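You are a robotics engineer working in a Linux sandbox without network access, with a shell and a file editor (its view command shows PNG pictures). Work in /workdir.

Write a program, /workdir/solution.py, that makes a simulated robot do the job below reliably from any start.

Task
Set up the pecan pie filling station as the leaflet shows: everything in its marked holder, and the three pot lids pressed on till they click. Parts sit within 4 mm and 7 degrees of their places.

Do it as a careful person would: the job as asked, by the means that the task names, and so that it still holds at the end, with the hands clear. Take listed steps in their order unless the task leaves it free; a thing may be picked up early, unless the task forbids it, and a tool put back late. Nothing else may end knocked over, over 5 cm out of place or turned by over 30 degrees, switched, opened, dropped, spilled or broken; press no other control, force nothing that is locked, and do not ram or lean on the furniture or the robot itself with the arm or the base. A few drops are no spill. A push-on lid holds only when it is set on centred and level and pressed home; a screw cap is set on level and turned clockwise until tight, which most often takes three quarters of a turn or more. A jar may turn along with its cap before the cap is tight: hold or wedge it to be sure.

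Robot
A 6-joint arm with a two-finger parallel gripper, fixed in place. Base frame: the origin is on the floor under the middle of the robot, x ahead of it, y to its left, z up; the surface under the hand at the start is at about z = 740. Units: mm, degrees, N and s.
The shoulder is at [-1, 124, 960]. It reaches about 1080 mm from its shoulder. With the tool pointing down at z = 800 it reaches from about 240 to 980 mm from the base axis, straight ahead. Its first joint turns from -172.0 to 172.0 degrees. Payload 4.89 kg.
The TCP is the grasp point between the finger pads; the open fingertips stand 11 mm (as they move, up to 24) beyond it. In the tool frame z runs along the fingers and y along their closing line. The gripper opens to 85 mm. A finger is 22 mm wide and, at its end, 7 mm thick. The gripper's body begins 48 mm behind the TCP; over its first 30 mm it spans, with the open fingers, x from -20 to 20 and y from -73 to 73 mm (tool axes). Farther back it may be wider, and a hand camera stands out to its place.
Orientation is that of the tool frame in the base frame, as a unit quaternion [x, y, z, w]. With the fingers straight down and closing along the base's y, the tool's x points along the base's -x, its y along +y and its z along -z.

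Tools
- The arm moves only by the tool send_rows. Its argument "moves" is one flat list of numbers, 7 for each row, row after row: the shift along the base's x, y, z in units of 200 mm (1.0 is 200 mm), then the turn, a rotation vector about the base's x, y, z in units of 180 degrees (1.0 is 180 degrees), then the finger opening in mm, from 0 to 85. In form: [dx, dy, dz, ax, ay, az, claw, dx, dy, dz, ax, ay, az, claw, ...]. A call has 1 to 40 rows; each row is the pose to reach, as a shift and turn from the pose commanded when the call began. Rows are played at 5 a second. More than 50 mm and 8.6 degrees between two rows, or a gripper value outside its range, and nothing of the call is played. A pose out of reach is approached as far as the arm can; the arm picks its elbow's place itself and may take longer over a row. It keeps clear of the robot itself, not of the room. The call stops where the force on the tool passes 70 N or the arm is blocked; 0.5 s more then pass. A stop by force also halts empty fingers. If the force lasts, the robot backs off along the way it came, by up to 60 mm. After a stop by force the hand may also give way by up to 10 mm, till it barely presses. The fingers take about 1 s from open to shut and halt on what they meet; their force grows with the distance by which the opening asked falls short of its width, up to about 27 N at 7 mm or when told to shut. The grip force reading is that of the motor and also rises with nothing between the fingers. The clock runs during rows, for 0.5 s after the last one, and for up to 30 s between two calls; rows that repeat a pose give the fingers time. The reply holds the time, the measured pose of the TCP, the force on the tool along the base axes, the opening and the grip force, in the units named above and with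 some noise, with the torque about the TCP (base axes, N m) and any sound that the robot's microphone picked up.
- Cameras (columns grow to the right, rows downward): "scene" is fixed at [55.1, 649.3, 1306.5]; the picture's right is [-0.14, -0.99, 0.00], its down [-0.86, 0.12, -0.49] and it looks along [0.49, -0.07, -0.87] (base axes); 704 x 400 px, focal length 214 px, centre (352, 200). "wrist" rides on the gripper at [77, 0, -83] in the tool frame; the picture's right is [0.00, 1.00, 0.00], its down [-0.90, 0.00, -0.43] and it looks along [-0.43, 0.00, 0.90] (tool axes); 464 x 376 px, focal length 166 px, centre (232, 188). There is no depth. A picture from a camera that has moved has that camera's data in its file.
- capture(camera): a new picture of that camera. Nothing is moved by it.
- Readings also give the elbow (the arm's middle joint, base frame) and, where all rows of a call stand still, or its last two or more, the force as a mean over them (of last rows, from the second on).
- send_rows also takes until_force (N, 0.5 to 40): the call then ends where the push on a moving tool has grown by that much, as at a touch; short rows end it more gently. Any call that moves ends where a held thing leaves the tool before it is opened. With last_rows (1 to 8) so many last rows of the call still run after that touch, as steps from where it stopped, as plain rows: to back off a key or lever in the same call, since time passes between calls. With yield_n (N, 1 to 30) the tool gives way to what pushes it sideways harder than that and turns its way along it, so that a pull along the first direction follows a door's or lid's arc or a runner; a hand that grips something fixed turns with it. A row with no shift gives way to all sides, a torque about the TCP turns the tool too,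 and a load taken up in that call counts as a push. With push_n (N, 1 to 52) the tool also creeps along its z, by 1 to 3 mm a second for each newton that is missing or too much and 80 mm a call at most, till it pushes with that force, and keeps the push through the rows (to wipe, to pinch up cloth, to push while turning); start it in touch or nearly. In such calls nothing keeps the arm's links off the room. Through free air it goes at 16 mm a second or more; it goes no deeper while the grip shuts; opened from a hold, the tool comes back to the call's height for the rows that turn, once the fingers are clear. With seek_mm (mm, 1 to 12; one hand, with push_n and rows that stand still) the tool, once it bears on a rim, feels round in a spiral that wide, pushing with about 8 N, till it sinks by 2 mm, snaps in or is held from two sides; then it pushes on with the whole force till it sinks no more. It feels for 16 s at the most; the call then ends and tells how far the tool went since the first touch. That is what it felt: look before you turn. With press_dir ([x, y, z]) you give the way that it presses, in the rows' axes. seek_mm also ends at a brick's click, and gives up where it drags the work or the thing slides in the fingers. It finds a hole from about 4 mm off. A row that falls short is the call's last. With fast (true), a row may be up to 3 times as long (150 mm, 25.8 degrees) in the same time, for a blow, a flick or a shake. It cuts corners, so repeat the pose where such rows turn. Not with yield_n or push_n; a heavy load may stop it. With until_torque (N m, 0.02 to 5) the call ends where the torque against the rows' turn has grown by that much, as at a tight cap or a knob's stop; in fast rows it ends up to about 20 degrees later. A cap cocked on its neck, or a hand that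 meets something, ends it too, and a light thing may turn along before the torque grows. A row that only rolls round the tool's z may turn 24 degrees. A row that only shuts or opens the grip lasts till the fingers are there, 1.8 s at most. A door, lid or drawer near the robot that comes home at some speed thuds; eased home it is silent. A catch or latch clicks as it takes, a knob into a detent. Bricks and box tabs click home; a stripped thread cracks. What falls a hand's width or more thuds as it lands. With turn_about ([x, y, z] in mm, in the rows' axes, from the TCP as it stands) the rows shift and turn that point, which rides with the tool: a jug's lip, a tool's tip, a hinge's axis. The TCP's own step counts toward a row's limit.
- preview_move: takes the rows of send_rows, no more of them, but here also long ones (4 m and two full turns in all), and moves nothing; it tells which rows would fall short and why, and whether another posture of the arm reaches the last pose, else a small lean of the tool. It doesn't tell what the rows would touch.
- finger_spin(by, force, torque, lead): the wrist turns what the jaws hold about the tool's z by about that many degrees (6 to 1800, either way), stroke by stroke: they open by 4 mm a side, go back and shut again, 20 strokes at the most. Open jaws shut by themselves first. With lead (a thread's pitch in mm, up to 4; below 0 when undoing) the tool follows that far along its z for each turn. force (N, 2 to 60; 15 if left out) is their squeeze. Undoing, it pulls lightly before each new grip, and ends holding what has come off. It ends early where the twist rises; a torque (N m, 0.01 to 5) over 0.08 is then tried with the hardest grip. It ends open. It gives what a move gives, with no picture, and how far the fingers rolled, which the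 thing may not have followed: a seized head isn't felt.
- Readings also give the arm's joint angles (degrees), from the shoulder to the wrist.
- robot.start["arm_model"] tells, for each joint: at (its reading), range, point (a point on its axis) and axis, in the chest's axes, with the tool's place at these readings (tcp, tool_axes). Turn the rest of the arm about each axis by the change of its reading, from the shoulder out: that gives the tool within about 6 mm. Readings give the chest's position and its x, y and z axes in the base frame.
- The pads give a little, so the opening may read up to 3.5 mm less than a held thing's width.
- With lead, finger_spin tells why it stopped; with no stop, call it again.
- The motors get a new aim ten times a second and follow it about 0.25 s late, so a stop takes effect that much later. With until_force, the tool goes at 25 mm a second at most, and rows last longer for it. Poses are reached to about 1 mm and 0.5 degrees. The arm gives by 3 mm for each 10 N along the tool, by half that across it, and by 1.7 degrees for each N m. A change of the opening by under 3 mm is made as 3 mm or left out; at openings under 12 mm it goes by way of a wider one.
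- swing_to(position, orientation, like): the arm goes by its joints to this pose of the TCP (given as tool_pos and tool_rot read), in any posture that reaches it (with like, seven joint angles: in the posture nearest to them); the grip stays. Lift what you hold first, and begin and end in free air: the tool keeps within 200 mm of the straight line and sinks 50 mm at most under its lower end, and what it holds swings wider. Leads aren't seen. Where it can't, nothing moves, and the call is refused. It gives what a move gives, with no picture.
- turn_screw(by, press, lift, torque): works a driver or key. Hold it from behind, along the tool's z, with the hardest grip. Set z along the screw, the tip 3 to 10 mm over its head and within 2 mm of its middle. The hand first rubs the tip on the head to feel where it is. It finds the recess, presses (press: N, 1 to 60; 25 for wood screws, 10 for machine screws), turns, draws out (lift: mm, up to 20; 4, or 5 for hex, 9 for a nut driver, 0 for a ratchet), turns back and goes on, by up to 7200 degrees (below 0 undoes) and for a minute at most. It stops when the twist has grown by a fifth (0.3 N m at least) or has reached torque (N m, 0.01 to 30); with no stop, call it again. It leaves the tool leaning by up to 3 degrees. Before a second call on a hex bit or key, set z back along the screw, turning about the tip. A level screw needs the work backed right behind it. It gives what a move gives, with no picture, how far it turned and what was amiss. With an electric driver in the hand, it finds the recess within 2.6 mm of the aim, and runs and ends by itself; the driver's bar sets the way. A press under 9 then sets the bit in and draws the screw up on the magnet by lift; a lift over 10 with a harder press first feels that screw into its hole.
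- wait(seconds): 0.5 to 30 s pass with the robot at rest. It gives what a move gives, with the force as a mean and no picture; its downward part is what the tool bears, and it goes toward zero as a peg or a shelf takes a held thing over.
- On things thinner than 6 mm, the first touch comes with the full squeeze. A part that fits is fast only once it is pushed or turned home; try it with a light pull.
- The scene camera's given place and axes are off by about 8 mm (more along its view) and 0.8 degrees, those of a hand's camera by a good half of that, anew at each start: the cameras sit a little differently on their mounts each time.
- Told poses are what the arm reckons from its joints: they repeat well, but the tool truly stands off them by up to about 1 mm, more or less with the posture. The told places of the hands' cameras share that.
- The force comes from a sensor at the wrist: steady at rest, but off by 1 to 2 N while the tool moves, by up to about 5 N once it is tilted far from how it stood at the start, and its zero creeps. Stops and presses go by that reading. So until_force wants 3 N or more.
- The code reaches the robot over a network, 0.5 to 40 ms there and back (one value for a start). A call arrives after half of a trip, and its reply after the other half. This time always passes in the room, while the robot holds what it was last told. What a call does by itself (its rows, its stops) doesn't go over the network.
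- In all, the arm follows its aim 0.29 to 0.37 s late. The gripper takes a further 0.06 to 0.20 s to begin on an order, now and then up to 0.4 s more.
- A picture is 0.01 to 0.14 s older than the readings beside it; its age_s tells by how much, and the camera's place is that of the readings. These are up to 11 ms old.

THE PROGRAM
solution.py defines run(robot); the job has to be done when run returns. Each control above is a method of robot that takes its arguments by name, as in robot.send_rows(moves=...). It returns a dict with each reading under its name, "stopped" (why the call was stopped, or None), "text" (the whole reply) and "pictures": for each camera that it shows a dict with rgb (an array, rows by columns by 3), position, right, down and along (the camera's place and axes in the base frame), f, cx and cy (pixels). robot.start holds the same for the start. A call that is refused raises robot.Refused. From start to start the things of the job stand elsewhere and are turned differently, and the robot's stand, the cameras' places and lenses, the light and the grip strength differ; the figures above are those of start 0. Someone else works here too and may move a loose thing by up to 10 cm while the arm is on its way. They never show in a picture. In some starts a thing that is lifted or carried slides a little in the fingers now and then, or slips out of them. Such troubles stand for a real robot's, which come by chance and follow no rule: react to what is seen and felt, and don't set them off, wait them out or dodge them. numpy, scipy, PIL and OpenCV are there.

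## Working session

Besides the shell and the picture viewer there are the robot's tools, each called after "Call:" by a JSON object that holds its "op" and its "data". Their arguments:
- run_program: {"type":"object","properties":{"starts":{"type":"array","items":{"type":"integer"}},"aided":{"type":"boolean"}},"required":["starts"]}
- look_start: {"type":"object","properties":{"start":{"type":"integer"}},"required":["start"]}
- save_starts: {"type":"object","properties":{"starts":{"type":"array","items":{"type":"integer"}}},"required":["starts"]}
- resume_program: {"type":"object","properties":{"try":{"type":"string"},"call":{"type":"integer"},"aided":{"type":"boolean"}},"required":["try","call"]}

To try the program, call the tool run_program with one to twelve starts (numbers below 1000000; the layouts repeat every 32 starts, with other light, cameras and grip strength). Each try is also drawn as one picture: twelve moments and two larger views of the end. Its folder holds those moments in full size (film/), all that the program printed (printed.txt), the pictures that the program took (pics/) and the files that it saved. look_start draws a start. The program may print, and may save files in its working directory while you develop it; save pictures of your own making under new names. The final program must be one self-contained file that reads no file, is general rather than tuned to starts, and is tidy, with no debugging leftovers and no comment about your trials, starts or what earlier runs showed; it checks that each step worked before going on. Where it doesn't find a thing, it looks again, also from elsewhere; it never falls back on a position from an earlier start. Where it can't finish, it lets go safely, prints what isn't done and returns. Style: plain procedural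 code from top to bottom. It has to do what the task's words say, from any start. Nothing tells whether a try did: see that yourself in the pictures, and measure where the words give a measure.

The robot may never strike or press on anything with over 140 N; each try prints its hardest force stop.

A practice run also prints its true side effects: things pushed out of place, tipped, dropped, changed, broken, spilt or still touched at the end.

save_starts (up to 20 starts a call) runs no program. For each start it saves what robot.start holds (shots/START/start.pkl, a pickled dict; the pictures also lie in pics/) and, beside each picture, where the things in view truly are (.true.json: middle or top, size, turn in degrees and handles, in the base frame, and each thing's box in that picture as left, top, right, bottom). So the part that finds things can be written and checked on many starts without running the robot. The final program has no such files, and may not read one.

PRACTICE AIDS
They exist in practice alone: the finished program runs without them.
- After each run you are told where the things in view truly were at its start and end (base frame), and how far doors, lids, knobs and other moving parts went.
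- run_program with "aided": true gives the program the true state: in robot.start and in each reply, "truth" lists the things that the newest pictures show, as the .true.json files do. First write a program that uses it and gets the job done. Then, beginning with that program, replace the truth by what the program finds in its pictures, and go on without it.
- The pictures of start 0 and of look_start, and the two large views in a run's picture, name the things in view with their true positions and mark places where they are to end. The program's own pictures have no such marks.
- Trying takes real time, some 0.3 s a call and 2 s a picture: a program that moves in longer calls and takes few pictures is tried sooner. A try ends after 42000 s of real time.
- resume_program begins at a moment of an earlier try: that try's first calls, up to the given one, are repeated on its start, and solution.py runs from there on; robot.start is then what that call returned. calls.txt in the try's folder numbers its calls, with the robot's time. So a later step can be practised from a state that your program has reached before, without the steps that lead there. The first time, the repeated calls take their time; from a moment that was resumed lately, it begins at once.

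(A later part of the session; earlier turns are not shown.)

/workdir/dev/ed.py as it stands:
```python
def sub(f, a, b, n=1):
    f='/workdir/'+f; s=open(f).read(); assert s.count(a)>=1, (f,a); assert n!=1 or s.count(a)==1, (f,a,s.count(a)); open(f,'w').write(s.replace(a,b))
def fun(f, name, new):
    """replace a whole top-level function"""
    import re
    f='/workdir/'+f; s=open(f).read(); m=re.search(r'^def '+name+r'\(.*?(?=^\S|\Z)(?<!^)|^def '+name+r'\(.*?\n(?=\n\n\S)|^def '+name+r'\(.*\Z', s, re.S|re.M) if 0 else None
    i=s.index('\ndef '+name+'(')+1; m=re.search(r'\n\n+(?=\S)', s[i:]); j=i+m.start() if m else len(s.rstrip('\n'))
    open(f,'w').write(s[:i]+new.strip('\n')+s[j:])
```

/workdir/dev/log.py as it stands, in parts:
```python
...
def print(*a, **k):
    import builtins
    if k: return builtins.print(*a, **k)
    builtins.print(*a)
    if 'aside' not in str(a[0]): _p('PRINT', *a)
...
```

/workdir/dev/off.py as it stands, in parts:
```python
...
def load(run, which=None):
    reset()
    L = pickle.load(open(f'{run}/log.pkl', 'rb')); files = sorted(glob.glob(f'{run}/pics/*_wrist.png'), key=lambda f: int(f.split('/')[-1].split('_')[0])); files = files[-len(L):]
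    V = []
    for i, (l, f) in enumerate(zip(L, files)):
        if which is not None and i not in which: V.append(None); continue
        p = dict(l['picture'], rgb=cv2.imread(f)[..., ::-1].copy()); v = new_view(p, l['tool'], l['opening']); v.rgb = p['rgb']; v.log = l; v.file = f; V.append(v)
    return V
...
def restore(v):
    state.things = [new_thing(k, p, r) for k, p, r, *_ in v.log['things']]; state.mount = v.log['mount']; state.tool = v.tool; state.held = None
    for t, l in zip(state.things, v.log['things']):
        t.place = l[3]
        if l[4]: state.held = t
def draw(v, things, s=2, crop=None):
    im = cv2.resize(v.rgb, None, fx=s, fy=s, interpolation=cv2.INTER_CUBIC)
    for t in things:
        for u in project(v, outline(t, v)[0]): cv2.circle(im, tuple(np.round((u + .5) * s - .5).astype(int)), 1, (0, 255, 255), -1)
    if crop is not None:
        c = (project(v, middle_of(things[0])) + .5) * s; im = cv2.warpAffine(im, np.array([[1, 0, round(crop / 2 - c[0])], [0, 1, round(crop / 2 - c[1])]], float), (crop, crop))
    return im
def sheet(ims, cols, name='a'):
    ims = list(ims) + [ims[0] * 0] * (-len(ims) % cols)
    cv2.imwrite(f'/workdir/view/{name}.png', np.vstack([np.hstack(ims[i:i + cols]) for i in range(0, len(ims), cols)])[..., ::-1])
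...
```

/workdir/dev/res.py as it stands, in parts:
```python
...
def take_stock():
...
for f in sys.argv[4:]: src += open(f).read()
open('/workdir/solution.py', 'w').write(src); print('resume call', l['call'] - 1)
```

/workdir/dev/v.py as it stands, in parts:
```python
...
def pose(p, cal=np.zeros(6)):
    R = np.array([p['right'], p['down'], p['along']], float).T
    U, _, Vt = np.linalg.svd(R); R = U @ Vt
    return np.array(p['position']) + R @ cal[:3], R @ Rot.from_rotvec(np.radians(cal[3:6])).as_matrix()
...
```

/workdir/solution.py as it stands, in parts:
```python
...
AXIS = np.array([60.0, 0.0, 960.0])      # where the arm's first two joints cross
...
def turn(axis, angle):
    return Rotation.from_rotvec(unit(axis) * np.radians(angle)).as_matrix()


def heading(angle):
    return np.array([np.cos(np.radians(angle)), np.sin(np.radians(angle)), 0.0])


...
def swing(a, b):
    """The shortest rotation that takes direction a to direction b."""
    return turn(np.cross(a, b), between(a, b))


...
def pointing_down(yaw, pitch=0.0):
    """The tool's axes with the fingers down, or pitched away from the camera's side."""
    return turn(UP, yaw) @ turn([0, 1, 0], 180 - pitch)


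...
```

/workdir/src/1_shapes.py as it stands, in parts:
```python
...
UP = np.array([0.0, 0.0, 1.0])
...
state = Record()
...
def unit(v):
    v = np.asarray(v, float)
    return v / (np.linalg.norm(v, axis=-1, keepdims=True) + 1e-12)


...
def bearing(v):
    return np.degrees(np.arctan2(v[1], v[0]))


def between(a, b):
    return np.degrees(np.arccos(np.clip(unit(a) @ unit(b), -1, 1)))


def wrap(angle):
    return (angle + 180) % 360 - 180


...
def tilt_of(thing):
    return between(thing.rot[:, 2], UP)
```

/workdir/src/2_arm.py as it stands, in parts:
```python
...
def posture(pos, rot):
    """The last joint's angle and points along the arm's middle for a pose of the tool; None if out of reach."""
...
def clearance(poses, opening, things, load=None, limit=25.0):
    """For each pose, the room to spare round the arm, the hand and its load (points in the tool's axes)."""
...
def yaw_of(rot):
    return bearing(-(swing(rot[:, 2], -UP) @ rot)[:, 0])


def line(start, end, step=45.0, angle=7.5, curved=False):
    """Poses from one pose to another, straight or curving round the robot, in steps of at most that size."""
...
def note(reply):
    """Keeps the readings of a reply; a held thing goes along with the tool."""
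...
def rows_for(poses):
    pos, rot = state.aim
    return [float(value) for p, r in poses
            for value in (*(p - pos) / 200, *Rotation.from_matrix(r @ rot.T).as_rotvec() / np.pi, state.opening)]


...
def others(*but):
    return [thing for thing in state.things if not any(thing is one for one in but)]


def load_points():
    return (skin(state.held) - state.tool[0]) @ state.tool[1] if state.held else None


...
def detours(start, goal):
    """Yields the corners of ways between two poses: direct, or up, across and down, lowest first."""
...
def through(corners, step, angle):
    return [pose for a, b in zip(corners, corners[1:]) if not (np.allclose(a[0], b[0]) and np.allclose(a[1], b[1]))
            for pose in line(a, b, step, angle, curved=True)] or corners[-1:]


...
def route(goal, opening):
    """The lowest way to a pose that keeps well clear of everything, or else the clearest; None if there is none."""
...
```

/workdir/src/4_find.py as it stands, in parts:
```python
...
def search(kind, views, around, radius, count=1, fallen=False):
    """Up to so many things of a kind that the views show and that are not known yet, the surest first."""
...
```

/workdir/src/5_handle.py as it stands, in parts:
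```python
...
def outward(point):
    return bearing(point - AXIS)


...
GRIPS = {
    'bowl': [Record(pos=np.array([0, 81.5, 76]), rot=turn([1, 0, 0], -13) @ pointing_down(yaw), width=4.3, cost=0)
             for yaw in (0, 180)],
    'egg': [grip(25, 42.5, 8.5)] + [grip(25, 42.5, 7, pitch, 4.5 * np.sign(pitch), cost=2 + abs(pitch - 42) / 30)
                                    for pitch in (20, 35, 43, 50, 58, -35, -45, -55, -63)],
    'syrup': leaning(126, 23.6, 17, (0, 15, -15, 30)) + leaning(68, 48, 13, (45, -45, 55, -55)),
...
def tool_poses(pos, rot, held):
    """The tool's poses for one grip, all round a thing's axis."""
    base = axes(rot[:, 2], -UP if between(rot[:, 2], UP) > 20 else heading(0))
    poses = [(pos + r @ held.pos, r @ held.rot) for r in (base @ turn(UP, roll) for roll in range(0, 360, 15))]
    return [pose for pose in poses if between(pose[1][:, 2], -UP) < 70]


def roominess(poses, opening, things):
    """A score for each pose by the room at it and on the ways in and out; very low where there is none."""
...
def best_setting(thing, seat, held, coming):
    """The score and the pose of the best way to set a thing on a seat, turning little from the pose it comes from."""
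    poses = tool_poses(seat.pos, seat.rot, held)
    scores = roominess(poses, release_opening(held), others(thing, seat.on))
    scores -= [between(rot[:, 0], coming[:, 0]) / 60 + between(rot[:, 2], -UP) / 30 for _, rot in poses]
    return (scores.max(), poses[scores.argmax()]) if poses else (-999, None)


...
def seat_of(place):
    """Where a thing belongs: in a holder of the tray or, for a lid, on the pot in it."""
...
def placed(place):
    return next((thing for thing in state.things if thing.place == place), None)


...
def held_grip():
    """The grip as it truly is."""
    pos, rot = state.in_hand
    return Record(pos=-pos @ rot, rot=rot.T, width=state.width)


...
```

```bash
cd /workdir; cat > /tmp/a.py <<'E'
exec(open('/workdir/dev/off.py').read())
V=load('runs/020_start32',range(64,71)); restore(V[66]); state.tray=state.things[0]; e=placed('egg 1')
sheet([draw(v,[e],1) for v in V[66:69]]+[V[i].rgb for i in (65,69,70)],3)
E
python3 /tmp/a.py; sed -n 1,200p runs/020_start32/trace.txt | grep -n "egg\|in hand" | tail -28 | head -10 | cut -c1-200; grep -B3 -A3 "no clear way" runs/020_start47/trace.txt | head -24 | cut -c1-200;  grep -B5 -A1 "no clear way" runs/020_start51/trace.txt | head -14 | cut -c1-200; grep -B2 -A1 "no clear way" runs/020_start56/trace.txt | head -14 | cut -c1-200; grep -B2 -A1 "no clear way" runs/020_start38/trace.txt | head -14 | cut -c1-200; grep  "whisk" runs/020_start56/trace.txt | cut -c1-200
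```

```text
113: 496.5 c258 PRINT egg 1: there is no free spot for what the hand holds
114: 496.5 c258 PRINT egg 1: there is no free spot for what the hand holds
115: 496.5 c258 PRINT egg 1: there is no free spot for what the hand holds
116: 496.5 c258 PRINT egg 1: there is no free spot for what the hand holds
117: 496.5 c258 PRINT egg 1: there is no free spot for what the hand holds
166: 496.5 c258 PRINT egg 3: there is no free spot for what the hand holds
167: 496.5 c258 PRINT egg 3: there is no free spot for what the hand holds
168: 496.5 c258 PRINT egg 3: there is no free spot for what the hand holds
169: 496.5 c258 PRINT egg 3: there is no free spot for what the hand holds
170: 496.5 c258 PRINT egg 3: there is no free spot for what the hand holds
 198.8 c89 v30 look_closely egg [1.0, 258.84, 0.2] [169.3 673.4 759.7] tilt 98.2 az -147 [true-me [-0.3 -0.4 -0.7] tilt 98] 
 204.4 c91 v31 still_there egg True [0.96, 87.68, 0.21] [true-me [-0.4 -0.3 -0.7] tilt 98] 
 214.8 c95 v31 pick_up egg True score 16 beta 43 tilt 55 open 58 width 42.4 grip 18.3 
 214.8 c95 PRINT egg 1: there is no clear way for the arm
 217.4 c97 v32 in hand 1.00 foot [-0.5  0.   0.5] turn [-0.  0.  0.] width 42.4 tilt 98.0 [true-me [-0.6 -0.2 -0.3] tilt 97]
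 217.4 c97 v32 seen_seat [0. 0. 0.] [1.0, 105.24, 0.18] 
 220.0 c99 v32 creep True foot z 763.3 xy [280.4 725.7] F [2.2, 4.5, -0.7] 
 231.9 c105 v34 look_closely egg [0.98, 259.15, 0.2] [252.8 718.7 759.7] tilt 97.5 az -166 [true-me [-0.8  0.3 -0.7] tilt 98] 
 236.8 c107 v35 still_there egg True [0.99, 86.43, 0.19] [true-me [-0.7  0.2 -0.7] tilt 98] 
 246.7 c111 v35 pick_up egg True score 31 beta 43 tilt 55 open 58 width 42.4 grip 18.5 
 246.7 c111 PRINT egg 1: there is no clear way for the arm
 248.9 c113 v36 in hand 1.00 foot [-0.2 -0.1  0.3] turn [ 0.1  0.  -0. ] width 42.4 tilt 98.1 [true-me [-0.4 -0.7  0.5] tilt 98]
 248.9 c113 v36 seen_seat [0. 0. 0.] [1.0, 105.77, 0.21] 
 251.6 c115 v36 creep True foot z 763.3 xy [308.  732.2] F [2.5, 4.8, -0.1] 
 263.7 c121 v38 look_closely egg [1.0, 258.63, 0.19] [280.5 725.6 759.7] tilt 97.6 az -167 [true-me [-0.5 -0.6 -0.7] tilt 98] 
 268.5 c123 v39 still_there egg True [1.0, 86.42, 0.18] [true-me [-0.3 -0.5 -0.7] tilt 98] 
 278.4 c127 v39 pick_up egg True score 29 beta 43 tilt 55 open 58 width 42.4 grip 18.4 
 278.4 c127 PRINT egg 1: there is no clear way for the arm
 280.6 c129 v40 in hand 1.00 foot [-0.6 -0.1  0.3] turn [ 0.1  0.  -0.1] width 42.4 tilt 97.9 [true-me [-0.4  0.1  0.7] tilt 98]
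 280.6 c129 v40 seen_seat [0. 0. 0.] [1.0, 101.1, 0.2] 
 283.3 c131 v40 creep True foot z 763.1 xy [335.4 737.8] F [2.2, 4.5, -0.6] 
 294.8 c137 v42 look_closely egg [0.96, 257.54, 0.23] [307.8 732.1 759.6] tilt 96.4 az -168 [true-me [-0.8 -0.1 -0.6] tilt 98] 
 300.1 c139 v43 still_there egg True [1.0, 86.29, 0.18] [true-me [-0.7  0.1 -0.6] tilt 98] 
 310.7 c143 v43 pick_up egg True score 29 beta 43 tilt 53 open 58 width 42.0 grip 18.7 
 272.8 c134 v41 creep True foot z 764.1 xy [136.3 837. ] F [-0.1, 0.2, 1.1] 
 276.2 c136 v41 try_step egg 1 False ----------------- 
 283.3 c140 v43 look_closely egg [0.99, 235.36, 0.17] [113.8 819.2 759.5] tilt 99.7 az -156 [true-me [-0.8  0.8  0.5] tilt 98] 
 287.9 c142 v44 still_there egg True [0.99, 84.14, 0.15] [true-me [-1.4  0.6  0.5] tilt 98] 
 297.9 c146 v44 pick_up egg True score 39 beta 43 tilt 57 open 58 width 41.7 grip 19.1 
 297.9 c146 PRINT egg 1: there is no clear way for the arm
 299.7 c148 v45 in hand 0.94 foot [-0.2 -0.1 -0.3] turn [ 0.1  0.  -0. ] width 41.7 tilt 98.0 [true-me [-0.7 -0.2  0.2] tilt 96]
 299.7 c148 v45 seen_seat [0. 0. 0.] [0.94, 98.27, 0.32] 
 302.2 c150 v45 creep True foot z 763.9 xy [166.1 842.8] F [1.0, 1.3, 2.0] 
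 313.7 c156 v47 look_closely egg [0.98, 230.36, 0.19] [139.6 830.7 759.5] tilt 99.0 az -155 [true-me [-0.6  0.3  0.5] tilt 98] 
 318.8 c158 v48 still_there egg True [0.99, 80.42, 0.16] [true-me [-0.9 -0.2  0.5] tilt 98] 
 328.8 c162 v48 pick_up egg True score 37 beta 43 tilt 56 open 58 width 41.7 grip 19.5 
 328.8 c162 PRINT egg 1: there is no clear way for the arm
 330.7 c164 v49 in hand 0.96 foot [-0.3  0.1  0.1] turn [-0.1  0.   0.1] width 41.7 tilt 97.7 [true-me [-0.3  0.   0.4] tilt 96]
 110.4 c45 v17 still_there egg True [0.95, 81.72, 0.22] [true-me [-0.4  0.9  0.4] tilt 98] 
 120.8 c49 v17 pick_up egg True score 46 beta 35 tilt 62 open 58 width 42.2 grip 19.7 
 120.8 c49 PRINT egg 3: there is no clear way for the arm
 123.8 c51 v18 in hand 0.91 foot [-0.7  0.1 -1.1] turn [-0.2 -0.   0. ] width 42.2 tilt 97.7 [true-me [1.3 0.8 0.7] tilt 98]
--
 142.9 c61 v21 still_there egg True [0.86, 83.54, 0.29] [true-me [ 0.5 -0.4 -0.9] tilt 98] 
 153.5 c65 v21 pick_up egg True score 44 beta 43 tilt 55 open 58 width 42.2 grip 19.6 
 153.5 c65 PRINT egg 3: there is no clear way for the arm
 155.8 c67 v22 in hand 0.93 foot [-0.9  0.   0.7] turn [-0.  0.  0.] width 42.2 tilt 98.3 [true-me [0.8 0.3 0.3] tilt 98]
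--
 175.6 c77 v25 still_there egg True [0.96, 89.2, 0.25] [true-me [ 0.4  0.4 -0.5] tilt 98] 
 184.9 c81 v25 pick_up egg True score 43 beta 50 tilt 46 open 58 width 42.2 grip 19.0 
 184.9 c81 PRINT egg 3: there is no clear way for the arm
 187.1 c83 v26 in hand 0.98 foot [-0.5  0.   0.1] turn [-0.  0.  0.] width 42.2 tilt 97.6 [true-me [0.6 0.2 0.8] tilt 99]
 306.2 c139 v42 sits_well egg 2 False off [ 0.3 -2.9 -0.7] 
 306.2 c139 v42 try_step egg 2 False ----------------- 
 306.2 c139 PRINT egg 2: there is no clear way for the arm
 315.6 c141 v43 still_there egg True [0.99, 71.28, 0.32] [true-me [-0.3 -0.4 -0.3] tilt 8] 
 762.4 c385 v103 look_closely whisk [0.8, 240.06, 0.31] [384.6 174.  755.1] tilt 84.4 az -91 [true-me [ 0.4  0.7 -1.8] tilt 86] 
 762.4 c385 PRINT whisk: there is no way to grip it
 774.1 c389 v105 look_closely whisk [0.8, 240.5, 0.34] [384.7 173.9 755. ] tilt 84.2 az -91 [true-me [ 0.6  0.8 -1.9] tilt 86] 
 774.1 c389 PRINT whisk: there is no way to grip it
 785.5 c393 v107 look_closely whisk [0.83, 241.16, 0.29] [384.5 174.  755.2] tilt 84.2 az -91 [true-me [ 0.7  0.7 -2.1] tilt 86] 
 785.5 c393 PRINT whisk: there is no way to grip it
 797.0 c397 v109 look_closely whisk [0.76, 241.15, 0.36] [384.7 173.7 755.1] tilt 84.2 az -91 [true-me [ 0.4  1.  -1.9] tilt 86] 
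 797.0 c397 PRINT whisk: there is no way to grip it
 808.1 c401 v111 look_closely whisk [0.81, 241.0, 0.32] [384.4 173.9 755.8] tilt 84.1 az -91 [true-me [ 0.8  0.8 -2.7] tilt 86] 
 811.8 c403 v112 still_there whisk True [0.24, 121.16, 0.4] [true-me [ 1.3  1.1 -2.7] tilt 86] 
 819.7 c407 v112 pick_up whisk True score 15 beta 68 tilt 22 open 29 width 21.8 grip 33.5 
 840.1 c417 v115 look_closely whisk [0.56, 161.95, 0.47] [540.4 204.3 804.7] tilt 3.6 az 118 [true-me [ 2.4 -1.5  2.4] tilt 0] 
 840.1 c417 v115 sits_well whisk True off [ 0.8 -1.8 -2.5] 
 840.1 c417 v115 try_step whisk True ----------------- 
```

View /workdir/view/a.png

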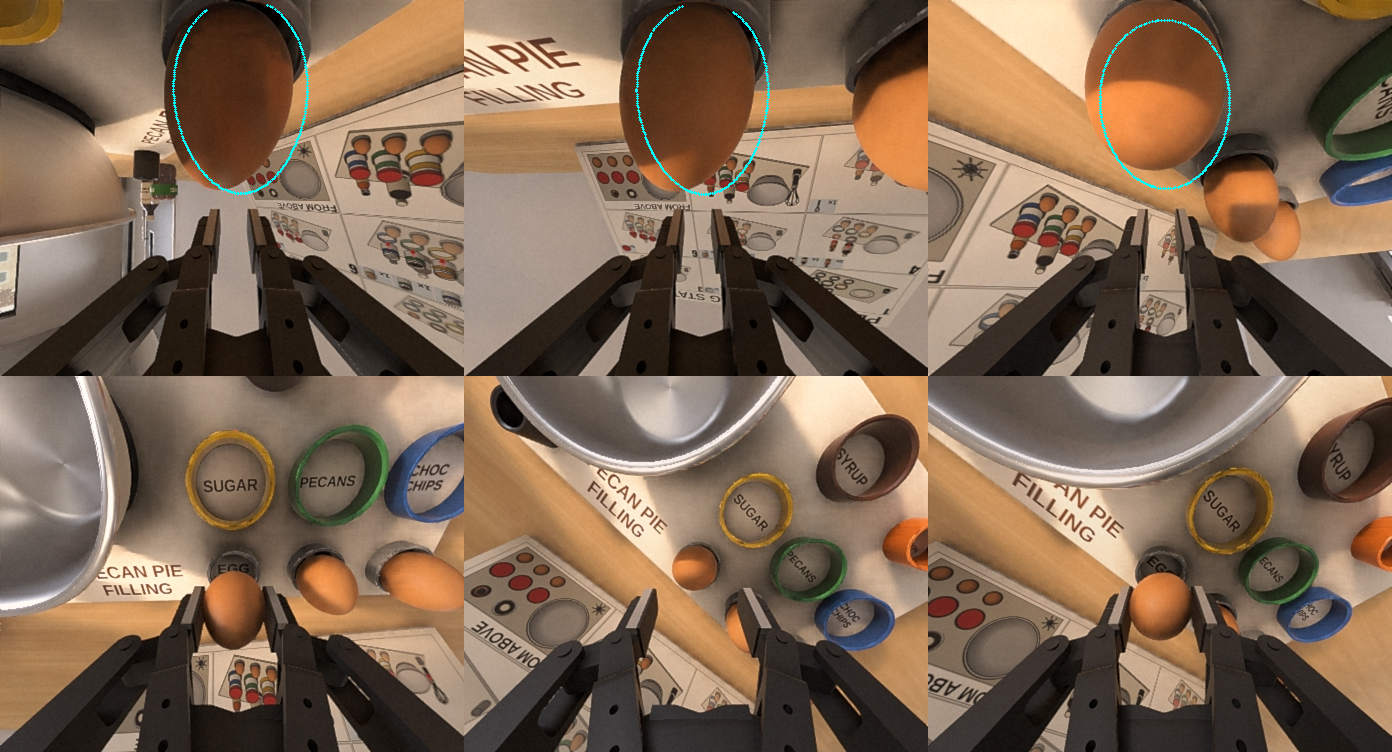

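```bash
cd /workdir; cat >> dev/off.py <<'E'
def resume(run, i):
    V = load(run, [i]); v = V[i]; restore(v); state.tray = state.things[0]; state.table = v.log['table']; state.aim = v.tool; state.opening = v.opening; state.reply = dict(opening=v.opening)
    if state.held: t = state.held; state.width = v.opening; state.in_hand = (t.pos - v.tool[0]) @ v.tool[1], v.tool[1].T @ t.rot
    return v
def show(pose):
    a = posture(*pose); return f"{pose[0].round()} tilt {between(pose[1][:,2],-UP):.0f} toward {wrap(bearing(pose[1][:,2])-outward(pose[0])):.0f} yaw {wrap(yaw_of(pose[1])-outward(pose[0])):.0f} roll {a and round(a[0])}"
E
cat > /tmp/a.py <<'E'
exec(open('/workdir/dev/off.py').read())
for run,i,place in (('runs/020_start47',36,'egg 1'),('runs/020_start51',45,'egg 1'),('runs/020_start56',18,'egg 3')):
    v=resume(run,i); seat=seat_of(place); sc,pose=best_setting(state.held,seat,held_grip(),state.aim[1]); goal=(pose[0]+UP*28,pose[1])
    print(run,show(state.aim),'->',show(goal),sc)
    for corners in detours(state.aim,goal):
        rows=through(corners,35,8.2); arms=[posture(*p) for p in rows]
        print(''.join('.' if a else 'x' for a in arms), max([abs(a[0]-b[0]) for a,b in zip(arms,arms[1:]) if a and b],default=0).__round__(), clearance(rows,42,others(state.held),load_points()).min().round(1))
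        if corners[1][0][2]>max(state.aim[0][2],goal[0][2])+50: break
    print(route(goal,42) is not None)
E
python3 /tmp/a.py
```

```text
runs/020_start47 [269. 723. 780.] tilt 55 toward -60 yaw 119 roll -130 -> [562. 579. 819.] tilt 43 toward -110 yaw -109 roll 118 10.991542691611574
.......xxxx.......... 6 -999.0
.........xxxx.......... 6 -999.0
.........xxx.......... 6 -999.0
.......................................... 7 -17.7
.........xxxx........... 6 -999.0
.........xxx........... 6 -999.0
........................................... 7 -2.3
..........xxxx............ 6 -999.0
..........xxx............ 6 -999.0
............................................. 7 15.4
..........xxxx............ 6 -999.0
True
runs/020_start51 [129. 826. 780.] tilt 55 toward -61 yaw 119 roll -130 -> [508. 531. 819.] tilt 43 toward -65 yaw -65 roll 59 16.668010192895743
.....xx............... 8 -999.0
.......xx............... 8 -999.0
.........xxx............... 9 -999.0
.................................... 6 -19.9
.......xx................ 8 -999.0
.........xxx................ 9 -999.0
..................................... 6 -7.4
........xx................. 8 -999.0
..........xxx................. 9 -999.0
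....................................... 6 12.3
........xx................. 8 -999.0
True
runs/020_start56 [535. 588. 777.] tilt 63 toward -65 yaw 120 roll -133 -> [ 501. -138.  820.] tilt 35 toward -112 yaw -113 roll 117 21.33312285650092
..........xxxxxx................ 4 -999.0
............xxxxxx................ 4 -999.0
............xxxx.............. 5 -999.0
............................................ 7 -11.5
............xxxxxx................. 4 -999.0
............xxxx............... 5 -999.0
............................................. 7 -7.8
.............xxxxxx.................. 4 -999.0
.............xxxx................ 5 -999.0
............................................... 7 1.9
.............xxxxxx.................. 4 -999.0
True
```

```bash
cd /workdir; cat > /tmp/x3.py <<'E'

def run(robot):
    state.robot, state.hands, state.things, state.held = robot, {}, [], None
    state.mount, state.wood, state.opening, state.clicks = np.zeros(6), np.array([5.1, 0.2, -0.33]), 85, 0
    note(robot.start); state.aim = state.tool; take_stock()
    seat = seat_of('egg 1'); sc, pose = best_setting(state.held, seat, held_grip(), state.aim[1]); goal = (pose[0] + UP * 28, pose[1])
    print(state.reply['text'][:500]); n = 0
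    for corners in detours(state.aim, goal):
        rows = through(corners, 35, 8.2)
        if all(posture(*p) for p in rows):
            n += 1
            if n not in (3, 5): continue
            sparse = rows[::-(len(rows) // 40 + 1)][::-1]; m = np.reshape(rows_for(sparse), (-1, 7))
            print(len(rows), (np.linalg.norm(m[:, 3:6], axis=1) * 180).round())
            print(robot.preview_move(moves=m.ravel().tolist())['text'][:600])
            for k in range(1, len(m)):
                a = m[k, 3:6]; b = a - 2 * unit(a)
                if np.linalg.norm(b - m[k - 1, 3:6]) < np.linalg.norm(a - m[k - 1, 3:6]): m[k, 3:6] = b
            print('UNWRAPPED', robot.preview_move(moves=m.ravel().tolist())['text'][:600])
E
python3 dev/res.py runs/020_start47 36 3 /tmp/x3.py
```

```text
resume call 112
```

Call:
{"op": "resume_program", "data": {"try": "020_start47", "call": 112}}

```text
start 47: the program ran to its end; ended at 189 s after 0 calls; force stops 0; side effects: none; picture: runs/021_start47/film.png
truly, at the start (base frame, mm): filling station tray middle [521.0, 504.0, 763.0], turned 135.0 degrees; small mixing bowl middle [311.0, 780.0, 778.0], turned 141.0 degrees; brown egg middle [386.0, 406.0, 759.0], turned 44.0 degrees; brown egg middle [5.0, 699.0, 759.0], turned -114.0 degrees; brown egg middle [169.0, 673.0, 759.0], turned -61.0 degrees; sugar pot middle [917.0, 42.0, 782.0], turned 131.0 degrees; pecan pot middle [557.0, 163.0, 782.0], turned 73.0 degrees; chocolate chip pot middle [951.0, 336.0, 782.0], turned 71.0 degrees; corn syrup bottle middle [797.0, 336.0, 807.0], turned -16.0 degrees; bourbon bottle middle [644.0, 218.0, 796.0], turned 154.0 degrees; short whisk middle [433.0, 282.0, 759.0], turned -34.0 degrees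; pot lid middle [796.0, -74.0, 747.0], turned -36.0 degrees; pot lid middle [767.0, 183.0, 747.0], turned 158.0 degrees; pot lid middle [795.0, 86.0, 747.0], turned 135.0 degrees
truly, at the end (base frame, mm): filling station tray middle [521.0, 504.0, 763.0], turned 135.0 degrees; small mixing bowl middle [586.0, 410.0, 789.0], turned 142.0 degrees; brown egg middle [511.0, 630.0, 779.0], turned -97.0 degrees; brown egg middle [455.0, 679.0, 779.0], turned -97.0 degrees; brown egg middle [169.0, 673.0, 759.0], turned -61.0 degrees; sugar pot middle [917.0, 42.0, 782.0], turned 131.0 degrees; pecan pot middle [557.0, 163.0, 782.0], turned 73.0 degrees; chocolate chip pot middle [951.0, 336.0, 782.0], turned 71.0 degrees; corn syrup bottle middle [797.0, 336.0, 807.0], turned -16.0 degrees; bourbon bottle middle [644.0, 218.0, 796.0], turned 154.0 degrees; short whisk middle [433.0, 282.0, 759.0], turned -34.0 degrees; pot lid middle [796.0, -74.0, 747.0], turned -36.0 degrees; pot lid middle [767.0, 183.0, 747.0], turned 158.0 degrees; pot lid middle [795.0, 86.0, 747.0], turned 135.0 degrees; leaflet middle [736.0, 687.0, 873.0], turned -44.0 degrees; egg flat middle [171.0, 596.0, 749.0], turned -44.0 degrees
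time: 189.3
tool_pos: [544.3, 675.4, 827.2]
tool_rot: [-0.408, 0.802, 0.199, 0.388]
wrist_force: [1.1, 2.7, -2.2]
ft_torque: [0.0, -0.04, -0.12]
opening: 20.0
grip_force: 0.0
joint angles: [42.3, 52.5, 0.0, 92.1, 195.6, 80.7, -7.3]
elbow: [303.9, 232.0, 1219.0]
joints allow a turn about the tool's z of: [180.0, -160.0]
chest position: [0.1, -0.0, 959.8]
chest axes: [[1.0, 0.0, 0.0], [0.0, 1.0, 0.0], [0.0, 0.0, 1.0]]
```

```bash
cd /workdir; sed -n 1,4p runs/020_start47/calls.txt | cut -c1-160; sed -n 100,104p runs/020_start47/calls.txt | cut -c1-160; python3 -c "
import pickle; print(pickle.load(open('shots/0/start.pkl','rb'))['arm_model'])" | cut -c1-1500
```

```text
1 1.5 s send_rows
2 1.5 s preview_move
3 3.2 s send_rows
4 3.2 s capture
100 170.9 s send_rows
101 170.9 s capture
102 172.1 s send_rows
103 174.6 s send_rows
104 175.9 s send_rows
{'at': [26.36, 2.91, 0.0, 95.77, 98.69, 89.98, 26.37], 'range': [[-170.0, 170.0], [-95.0, 112.0], [0.0, 0.0], [2.0, 164.0], [-66.0, 273.0], [-170.0, 170.0], [-175.0, 175.0]], 'point': [[60.0, 0.0, 0.0], [-1.3, 123.7, 0.0], [-1.3, 123.7, 0.0], [76.2, 15.9, 424.5], [423.5, 187.9, 365.2], [367.1, 301.7, 365.2], [456.7, 346.1, 265.3]], 'axis': [[0.0, 0.0, 1.0], [-0.444, 0.896, 0.0], [0.0, 0.0, 0.0], [-0.444, 0.896, 0.0], [0.444, -0.896, 0.0], [-0.896, -0.444, -0.0001], [0.0, 0.0004, -1.0]], 'slides': [False, False, False, False, False, False, False], 'tcp': [456.7, 346.2, 123.2], 'tool_axes': [[-1.0, 0.0001, 0.0], [0.0001, 1.0, 0.0004], [0.0, 0.0004, -1.0]]}
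```

```bash
cd /workdir; python3 - <<'E'
s=open('dev/res.py').read()
s=s.replace("print('resume call', l['call'] - 1)","print('resume call', [int(r.split()[0]) for r in open(run + '/calls.txt') if 'capture' in r][i] - 1, l['time'])")
open('dev/res.py','w').write(s)
E
python3 dev/res.py runs/020_start47 36 3 /tmp/x3.py
```

```text
resume call 170 248.9
```

Call:
{"op": "resume_program", "data": {"try": "020_start47", "call": 170}}

```text
start 47: the program ran to its end; ended at 249 s after 4 calls; force stops 0; side effects: fs egg2 is still touched; picture: runs/022_start47/film.png
truly, at the start (base frame, mm): filling station tray middle [521.0, 504.0, 763.0], turned 135.0 degrees; small mixing bowl middle [311.0, 780.0, 778.0], turned 141.0 degrees; brown egg middle [386.0, 406.0, 759.0], turned 44.0 degrees; brown egg middle [5.0, 699.0, 759.0], turned -114.0 degrees; brown egg middle [169.0, 673.0, 759.0], turned -61.0 degrees; sugar pot middle [917.0, 42.0, 782.0], turned 131.0 degrees; pecan pot middle [557.0, 163.0, 782.0], turned 73.0 degrees; chocolate chip pot middle [951.0, 336.0, 782.0], turned 71.0 degrees; corn syrup bottle middle [797.0, 336.0, 807.0], turned -16.0 degrees; bourbon bottle middle [644.0, 218.0, 796.0], turned 154.0 degrees; short whisk middle [433.0, 282.0, 759.0], turned -34.0 degrees; pot lid middle [796.0, -74.0, 747.0], turned -36.0 degrees; pot lid middle [767.0, 183.0, 747.0], turned 158.0 degrees; pot lid middle [795.0, 86.0, 747.0], turned 135.0 degrees
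truly, at the end (base frame, mm): filling station tray middle [521.0, 504.0, 763.0], turned 135.0 degrees; small mixing bowl middle [586.0, 410.0, 789.0], turned 142.0 degrees; brown egg middle [511.0, 630.0, 779.0], turned -97.0 degrees; brown egg middle [455.0, 679.0, 779.0], turned -97.0 degrees; brown egg middle [279.0, 725.0, 775.0], turned -81.0 degrees; sugar pot middle [917.0, 42.0, 782.0], turned 131.0 degrees; pecan pot middle [557.0, 163.0, 782.0], turned 73.0 degrees; chocolate chip pot middle [951.0, 336.0, 782.0], turned 71.0 degrees; corn syrup bottle middle [797.0, 336.0, 807.0], turned -16.0 degrees; bourbon bottle middle [644.0, 218.0, 796.0], turned 154.0 degrees; short whisk middle [433.0, 282.0, 759.0], turned -34.0 degrees; pot lid middle [796.0, -74.0, 747.0], turned -36.0 degrees; pot lid middle [767.0, 183.0, 747.0], turned 158.0 degrees; pot lid middle [795.0, 86.0, 747.0], turned 135.0 degrees; egg flat middle [171.0, 596.0, 749.0], turned -44.0 degrees
time: 248.9
tool_pos: [268.7, 722.7, 779.9]
tool_rot: [0.881, 0.101, 0.459, -0.059]
wrist_force: [2.4, 4.3, -1.4]
ft_torque: [-0.29, 0.12, -0.44]
opening: 42.4
grip_force: 18.8
joint angles: [77.2, 57.4, 0.0, 88.5, 178.6, 137.1, -130.5]
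elbow: [132.9, 351.0, 1189.0]
joints allow a turn about the tool's z of: [300.0, -40.0]
chest position: [0.1, -0.0, 959.8]
chest axes: [[1.0, 0.0, 0.0], [0.0, 1.0, 0.0], [0.0, 0.0, 1.0]]
45 [  0.   0.  14.  27.  41.  55.  69.  82.  95. 108. 121. 133. 142. 151. 161. 170. 179. 171. 162. 152. 143. 134. 134.]
would fall short: row 18, 19, 20, 21, 22, 23 (row 18: joint 6 at its end (1 is at the shoulder); short by 9.0 mm and 144.0 degrees; another posture of the arm reaches the last pose)
UNWRAPPED every row is in reach
47 [  0.   0.   7.  20.  34.  48.  62.  75.  89. 102. 115. 127. 138. 147. 156. 165. 175. 176. 166. 157. 148. 139. 134. 134.]
would fall short: row 18, 19, 20, 21, 22, 23, 24 (row 18: joint 6 at its end (1 is at the shoulder); short by 8.0 mm and 148.0 degrees; another posture of the arm reaches the last pose)
UNWRAPPED every row is in reach
```

```bash
cd /workdir; cat > /tmp/a.py <<'E'
exec(open('/workdir/dev/off.py').read())
v=resume('runs/020_start56',104); w=[t for t in state.things if t.kind=='whisk'][0]; print(w.pos,tilt_of(w))
for g in GRIPS['whisk']:
    poses=tool_poses(w.pos,w.rot,g); 
    for op in (36,29):
        print(g.pos.round(), op, len(poses), roominess(poses,op,others(w)).round(), clearance(poses,op,others(w)).round(1))
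    print('   set',best_setting(w,seat_of('whisk'),g,poses[0][1])[0])
ims=[]
for run in ('020_start56','020_start33','020_start38'):
    L=pickle.load(open(f'runs/{run}/log.pkl','rb')); idx=[i for i,l in enumerate(L) if l['tag']=='look<look_closely' and l['opening']>80 and any(t[3]=='whisk' for t in l['things'])][:2]
    V=load('runs/'+run,idx+[idx[-1]+1]); restore(V[idx[-1]+1]); w=placed('whisk')
    ims+=[draw(V[i],[w],4,600)[:,150:450] for i in idx]
sheet(ims,6)
E
python3 /tmp/a.py
```

```text
[385.61 229.26 749.72] 84.42471174643275
[-12.   0.  70.] 36 9 [-999. -999. -999. -999. -999. -999. -999. -999. -999.] [-999.  -999.  -999.  -999.  -999.  -130.8  -94.9  -69.2  -30.6]
[-12.   0.  70.] 29 9 [-999. -999. -999. -999. -999. -999. -999. -999. -999.] [-999.  -999.  -999.  -999.  -999.  -109.   -78.4  -59.1  -27.6]
   set 25.492600872076547
[-13.   0.  69.] 36 9 [-999. -999. -999. -999. -999. -999. -999. -999. -999.] [-999.  -999.  -999.  -999.  -999.  -117.1  -90.8  -64.5  -25.3]
[-13.   0.  69.] 29 9 [-999. -999. -999. -999. -999. -999. -999. -999. -999.] [-999.  -999.  -999.  -999.  -999.   -95.4  -74.4  -54.5  -22.6]
   set 25.096890160925167
[-14.   0.  68.] 36 9 [-999. -999. -999. -999. -999. -999. -999. -999. -999.] [-999.  -999.  -999.  -999.  -999.  -104.8  -86.   -58.8  -19.1]
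[-14.   0.  68.] 29 9 [-999. -999. -999. -999. -999. -999. -999. -999. -999.] [-999.  -999.  -999.  -999.  -999.   -83.1  -69.7  -49.   -16.5]
   set 24.93383208301871
[-12.   0.  83.] 36 9 [-999. -999. -999. -999. -999. -999. -999. -999. -999.] [-999.  -999.  -999.  -999.  -999.  -120.7  -84.8  -59.1  -20.5]
[-12.   0.  83.] 29 9 [-999. -999. -999. -999. -999. -999. -999. -999. -999.] [-999.  -999.  -999.  -999.  -999.   -98.9  -68.3  -49.   -17.5]
   set 25.492600872076547
[-13.   0.  82.] 36 9 [-999. -999. -999. -999. -999. -999. -999. -999. -999.] [-999.  -999.  -999.  -999.  -999.  -107.   -80.7  -54.3  -15.2]
[-13.   0.  82.] 29 9 [-999. -999. -999. -999. -999. -999. -999. -999. -999.] [-999.  -999.  -999.  -999.  -999.   -85.3  -64.3  -44.4  -12.5]
   set 25.251531599393072
[-14.   0.  81.] 36 9 [-999. -999. -999. -999. -999. -999. -999. -999. -999.] [-999.  -999.  -999.  -999.  -999.   -94.7  -75.9  -48.7   -9. ]
[-14.   0.  81.] 29 9 [-999. -999. -999. -999. -999. -999. -999. -999. -999.] [-999.  -999.  -999.  -999.  -999.   -73.   -59.6  -38.9   -6.4]
   set 24.93383208301871
```

View /workdir/view/a.png

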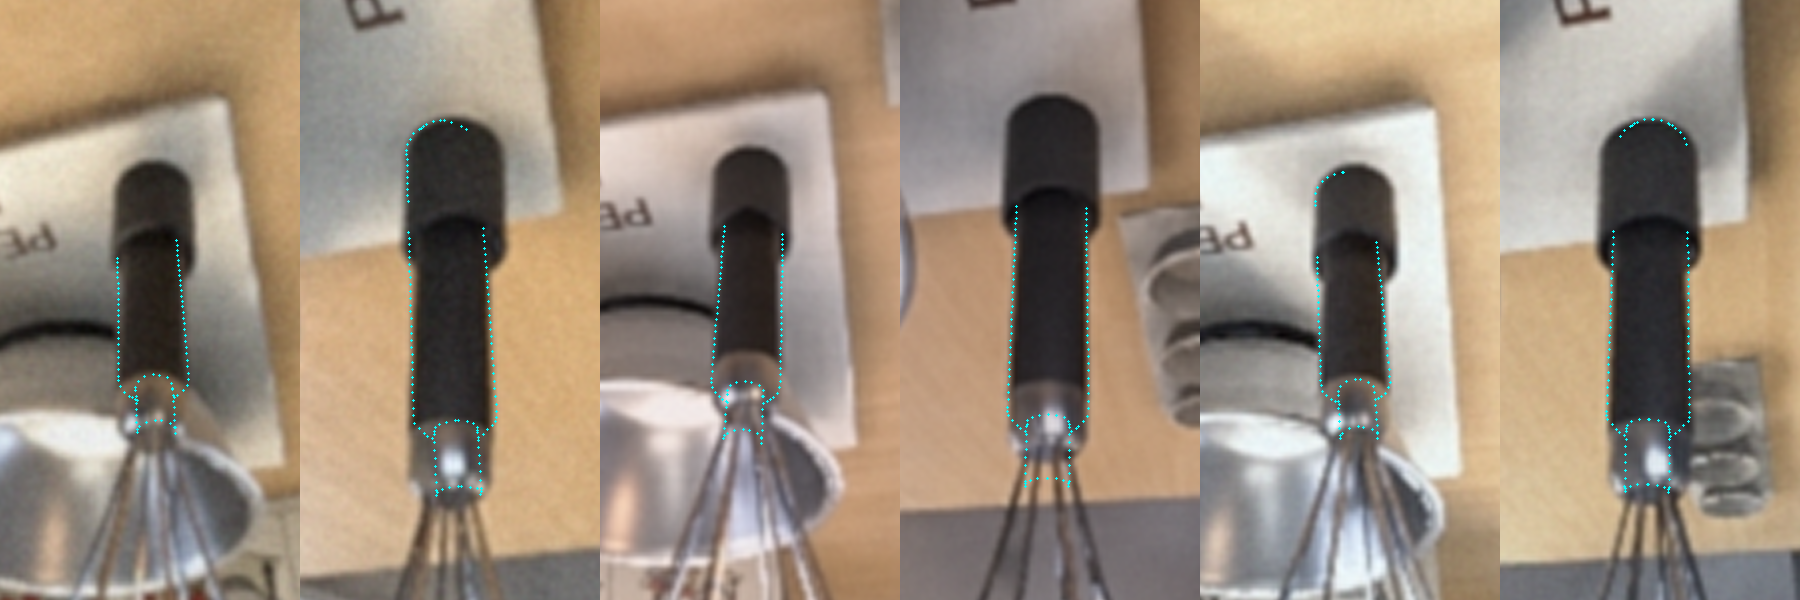

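```bash
cd /workdir; python3 - <<'E'
exec(open('dev/ed.py').read())
fun('src/2_arm.py','rows_for','''
def rows_for(poses):
    """The rows for these poses; the turns count on past half a turn."""
    pos, rot = state.aim
    rows, last = [], np.zeros(3)
    for p, r in poses:
        spin = Rotation.from_matrix(r @ rot.T).as_rotvec() / np.pi
        last = spin if np.linalg.norm(spin - last) < 1 else spin - 2 * unit(spin)
        rows += [*(p - pos) / 200, *last, state.opening]
    return [float(value) for value in rows]
''')
E
cat src/*.py > solution.py; cat >> solution.py <<'E'

def run(robot):
    import pickle, inspect
    state.robot, state.hands, state.things, state.held, state.opening, state.clicks = robot, {}, [], None, 85, 0
    note(robot.start); state.aim = state.tool; rng = np.random.default_rng(1); out = []
    while len(out) < 500:
        b = rng.uniform(-40, 100); pos = np.r_[AXIS[:2], rng.uniform(755, 950)] + rng.uniform(240, 470) * heading(b)
        rot = swing(-UP, turn(heading(rng.uniform(0, 360)), rng.uniform(0, 65)) @ -UP) @ pointing_down(b + rng.uniform(-90, 90))
        w = pos - 242 * rot[:, 2] - AXIS
        if np.hypot(*w[:2]) < 150 or np.hypot(*w[:2]) > 400: continue
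        rows = through([state.aim, (pos, rot)], 60, 12)
        out.append((pos, rot, robot.preview_move(moves=rows_for(rows))['text'], len(rows)))
    pickle.dump(out, open('reach.pkl', 'wb'))
E
```

```text
(no output)
```

Call:
{"op": "run_program", "data": {"starts": [24], "aided": true}}

```text
start 24: the program ran to its end; ended at 4 s after 500 calls; force stops 0; side effects: none; picture: runs/023_start24/film.png
truly, at the start (base frame, mm): filling station tray middle [602.0, 18.0, 763.0], turned -98.0 degrees; small mixing bowl middle [637.0, 415.0, 778.0], turned -44.0 degrees; brown egg middle [474.0, 434.0, 772.0], turned -163.0 degrees; brown egg middle [379.0, 578.0, 759.0], turned -140.0 degrees; brown egg middle [397.0, 287.0, 759.0], turned 12.0 degrees; sugar pot middle [515.0, -261.0, 782.0], turned 88.0 degrees; pecan pot middle [607.0, -264.0, 782.0], turned -72.0 degrees; chocolate chip pot middle [564.0, -442.0, 782.0], turned 3.0 degrees; corn syrup bottle middle [395.0, -431.0, 807.0], turned 58.0 degrees; bourbon bottle middle [408.0, -144.0, 796.0], turned 122.0 degrees; short whisk middle [384.0, 117.0, 759.0], turned -90.0 degrees; pot lid middle [429.0, -325.0, 747.0], turned -115.0 degrees; pot lid middle [817.0, -180.0, 747.0], turned -151.0 degrees; pot lid middle [827.0, -318.0, 747.0], turned -156.0 degrees; leaflet middle [898.0, 126.0, 873.0], turned -90.0 degrees; egg flat middle [445.0, 400.0, 749.0], turned -90.0 degrees
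truly, at the end (base frame, mm): filling station tray middle [602.0, 18.0, 763.0], turned -98.0 degrees; small mixing bowl middle [637.0, 415.0, 778.0], turned -44.0 degrees; brown egg middle [474.0, 434.0, 772.0], turned -163.0 degrees; brown egg middle [379.0, 578.0, 759.0], turned -140.0 degrees; brown egg middle [397.0, 287.0, 759.0], turned 12.0 degrees; sugar pot middle [515.0, -261.0, 782.0], turned 88.0 degrees; pecan pot middle [607.0, -264.0, 782.0], turned -72.0 degrees; chocolate chip pot middle [564.0, -442.0, 782.0], turned 3.0 degrees; corn syrup bottle middle [395.0, -431.0, 807.0], turned 58.0 degrees; bourbon bottle middle [408.0, -144.0, 796.0], turned 122.0 degrees; short whisk middle [384.0, 117.0, 759.0], turned -90.0 degrees; pot lid middle [429.0, -325.0, 747.0], turned -115.0 degrees; pot lid middle [817.0, -180.0, 747.0], turned -151.0 degrees; pot lid middle [827.0, -318.0, 747.0], turned -156.0 degrees; leaflet middle [898.0, 126.0, 873.0], turned -90.0 degrees; egg flat middle [445.0, 400.0, 749.0], turned -90.0 degrees
```

```bash
cd /workdir; cat > /tmp/a.py <<'E'
exec(open('/workdir/dev/off.py').read())
import re, collections
R=[]
for pos,rot,text,n in pickle.load(open('runs/023_start24/reach.pkl','rb')):
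    tool=rot[:,2]; wrist=pos-242*tool-AXIS
    out=heading(bearing(wrist)-np.degrees(np.arcsin(133.3/np.hypot(*wrist[:2])))); side=np.array([-out[1],out[0],0])
    droop=np.arctan2(-tool@out,-tool[2]); link=np.cos(droop)*out-np.sin(droop)*UP; k=wrist-99.7*link; x,z=k@out,k[2]
    bend=np.arccos(np.clip((x*x+z*z-425**2-392.2**2)/(2*425*392.2),-1,1)); lift=np.arctan2(x,z)-np.arctan2(392.2*np.sin(bend),425+392.2*np.cos(bend))
    why=re.search(r'\(row \d+: (.*?);',text); R.append((np.hypot(*wrist[:2]),x,z,np.hypot(x,z),np.degrees(lift),np.degrees(droop),tool@side,why[1] if why else 'ok',posture(pos,rot) is not None))
print(collections.Counter((r[7],r[8]) for r in R))
im=np.full((700,1400,3),255,np.uint8); kinds=sorted({r[7] for r in R}); cols=[(255,0,0),(0,0,255),(200,0,200),(0,180,180),(0,0,0),(120,120,120),(0,120,255)]
for r in R:
    c=(0,170,0) if r[7]=='ok' else cols[kinds.index(r[7])%7]
    cv2.circle(im,(int(200+1.5*r[1]),int(500-1.5*r[2])),4,c,-1 if r[8] else 1)
    cv2.circle(im,(int(1050+4*r[5]),int(650-1.5*r[3])),4,c,-1 if r[8] else 1)
for v in (0,100,200,300): cv2.line(im,(int(200+1.5*v),0),(int(200+1.5*v),700),(200,200,200)); cv2.line(im,(0,int(500-1.5*v)),(700,int(500-1.5*v)),(200,200,200)); cv2.line(im,(750,int(650-1.5*v)),(1400,int(650-1.5*v)),(200,200,200))
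cv2.imwrite('view/a.png',im); print(list(zip(kinds,cols)))
for r in R:
    if r[7]!='ok' and r[1]>100 and r[4]>-13: print(np.round(r[:7],1),r[7:])
E
python3 /tmp/a.py | head -40
```

```text
Counter({('ok', True): 198, ('ok', False): 167, ("the arm would meet the robot's body", False): 133, ("the arm would meet the robot's body", True): 2})
[('ok', (255, 0, 0)), ("the arm would meet the robot's body", (0, 0, 255))]
[247.6 132.  -60.4 145.2  47.4 -39.8  -0. ] ("the arm would meet the robot's body", False)
[252.7 124.1  59.2 137.5  -2.5 -24.7  -0. ] ("the arm would meet the robot's body", False)
[247.2 115.6  11.9 116.2  18.2 -21.8  -0.2] ("the arm would meet the robot's body", False)
[260.1 135.1  30.3 138.5  10.3 -27.7  -0.5] ("the arm would meet the robot's body", False)
[223.2 109.6 -32.9 114.4  40.9 -45.8   0.5] ("the arm would meet the robot's body", False)
[262.7 128.6  46.8 136.9   3.  -11.5  -0.1] ("the arm would meet the robot's body", False)
[252.9 118.5  83.6 145.  -12.4  14.7   0.7] ("the arm would meet the robot's body", False)
[251.8 127.4  71.3 146.   -6.4 -30.1  -0.3] ("the arm would meet the robot's body", False)
[279.9 146.4 -46.6 153.7  40.4   1.7  -0.9] ("the arm would meet the robot's body", False)
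[283.3 151.8 109.8 187.4 -13.  -10.1  -0.5] ("the arm would meet the robot's body", False)
[ 271.2  163.4 -120.3  202.9   59.6  -43.1   -0.7] ("the arm would meet the robot's body", False)
[258.6 124.3 -11.2 124.8  28.7 -12.7   0.5] ("the arm would meet the robot's body", False)
[262.5 133.3  -0.3 133.3  23.3 -21.4  -0.4] ("the arm would meet the robot's body", False)
[259.2 122.7  60.7 136.9  -3.3  -2.4  -0. ] ("the arm would meet the robot's body", False)
[375.8 253.2 204.2 325.3 -10.2  10.1  -0.5] ("the arm would meet the robot's body", True)
[228.5 105.  -72.7 127.7  58.1 -36.1  -0.5] ("the arm would meet the robot's body", False)
[274.3 140.1 -28.2 142.9  34.2  -0.5  -0.8] ("the arm would meet the robot's body", False)
[358.1 238.6 135.1 274.2  -3.6  19.8  -0.8] ("the arm would meet the robot's body", True)
[266.2 135.6 -83.9 159.4  54.4 -17.9  -0.8] ("the arm would meet the robot's body", False)
[242.  133.6   4.4 133.6  21.3 -46.6   0.8] ("the arm would meet the robot's body", False)
[256.3 141.9  11.5 142.3  18.3 -39.4   0.6] ("the arm would meet the robot's body", False)
[245.5 112.5  62.8 128.8  -5.8 -19.9  -0.8] ("the arm would meet the robot's body", False)
[239.9 106.8  25.3 109.7  11.3 -21.6   0.6] ("the arm would meet the robot's body", False)
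[254.  127.2 -33.3 131.4  37.9 -26.7  -0.1] ("the arm would meet the robot's body", False)
[276.1 142.2  28.3 145.   11.6  -2.3  -0.5] ("the arm would meet the robot's body", False)
[273.4 143.6   4.9 143.7  20.9 -17.5   0.1] ("the arm would meet the robot's body", False)
[262.1 126.1  29.2 129.4  10.3  -2.9  -0.2] ("the arm would meet the robot's body", False)
[269.6 145.7  25.6 147.9  12.8 -27.2   0.6] ("the arm would meet the robot's body", False)
[294.6 164.9 -26.4 167.   31.8  11.1  -0.9] ("the arm would meet the robot's body", False)
[251.3 121.2  48.4 130.5   1.5 -22.8  -0.4] ("the arm would meet the robot's body", False)
[264.6 136.5   7.3 136.7  20.  -22.6   0.1] ("the arm would meet the robot's body", False)
[267.9 157.7 -96.2 184.7  54.2 -41.5  -0.4] ("the arm would meet the robot's body", False)
[238.1 122.9 -58.5 136.2  48.5 -41.8  -0.5] ("the arm would meet the robot's body", False)
[254.6 117.8  60.7 132.5  -4.1  -6.2  -0.8] ("the arm would meet the robot's body", False)
[255.1 124.4  76.7 146.1  -8.9 -20.9  -0.5] ("the arm would meet the robot's body", False)
[ 204.5  104.3 -127.   164.4   73.3  -59.4    0.5] ("the arm would meet the robot's body", False)
[287.3 155.2  96.8 182.9  -9.1  -5.4  -0.5] ("the arm would meet the robot's body", False)
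[267.  132.2  30.5 135.6  10.1  -5.9   0.1] ("the arm would meet the robot's body", False)
```

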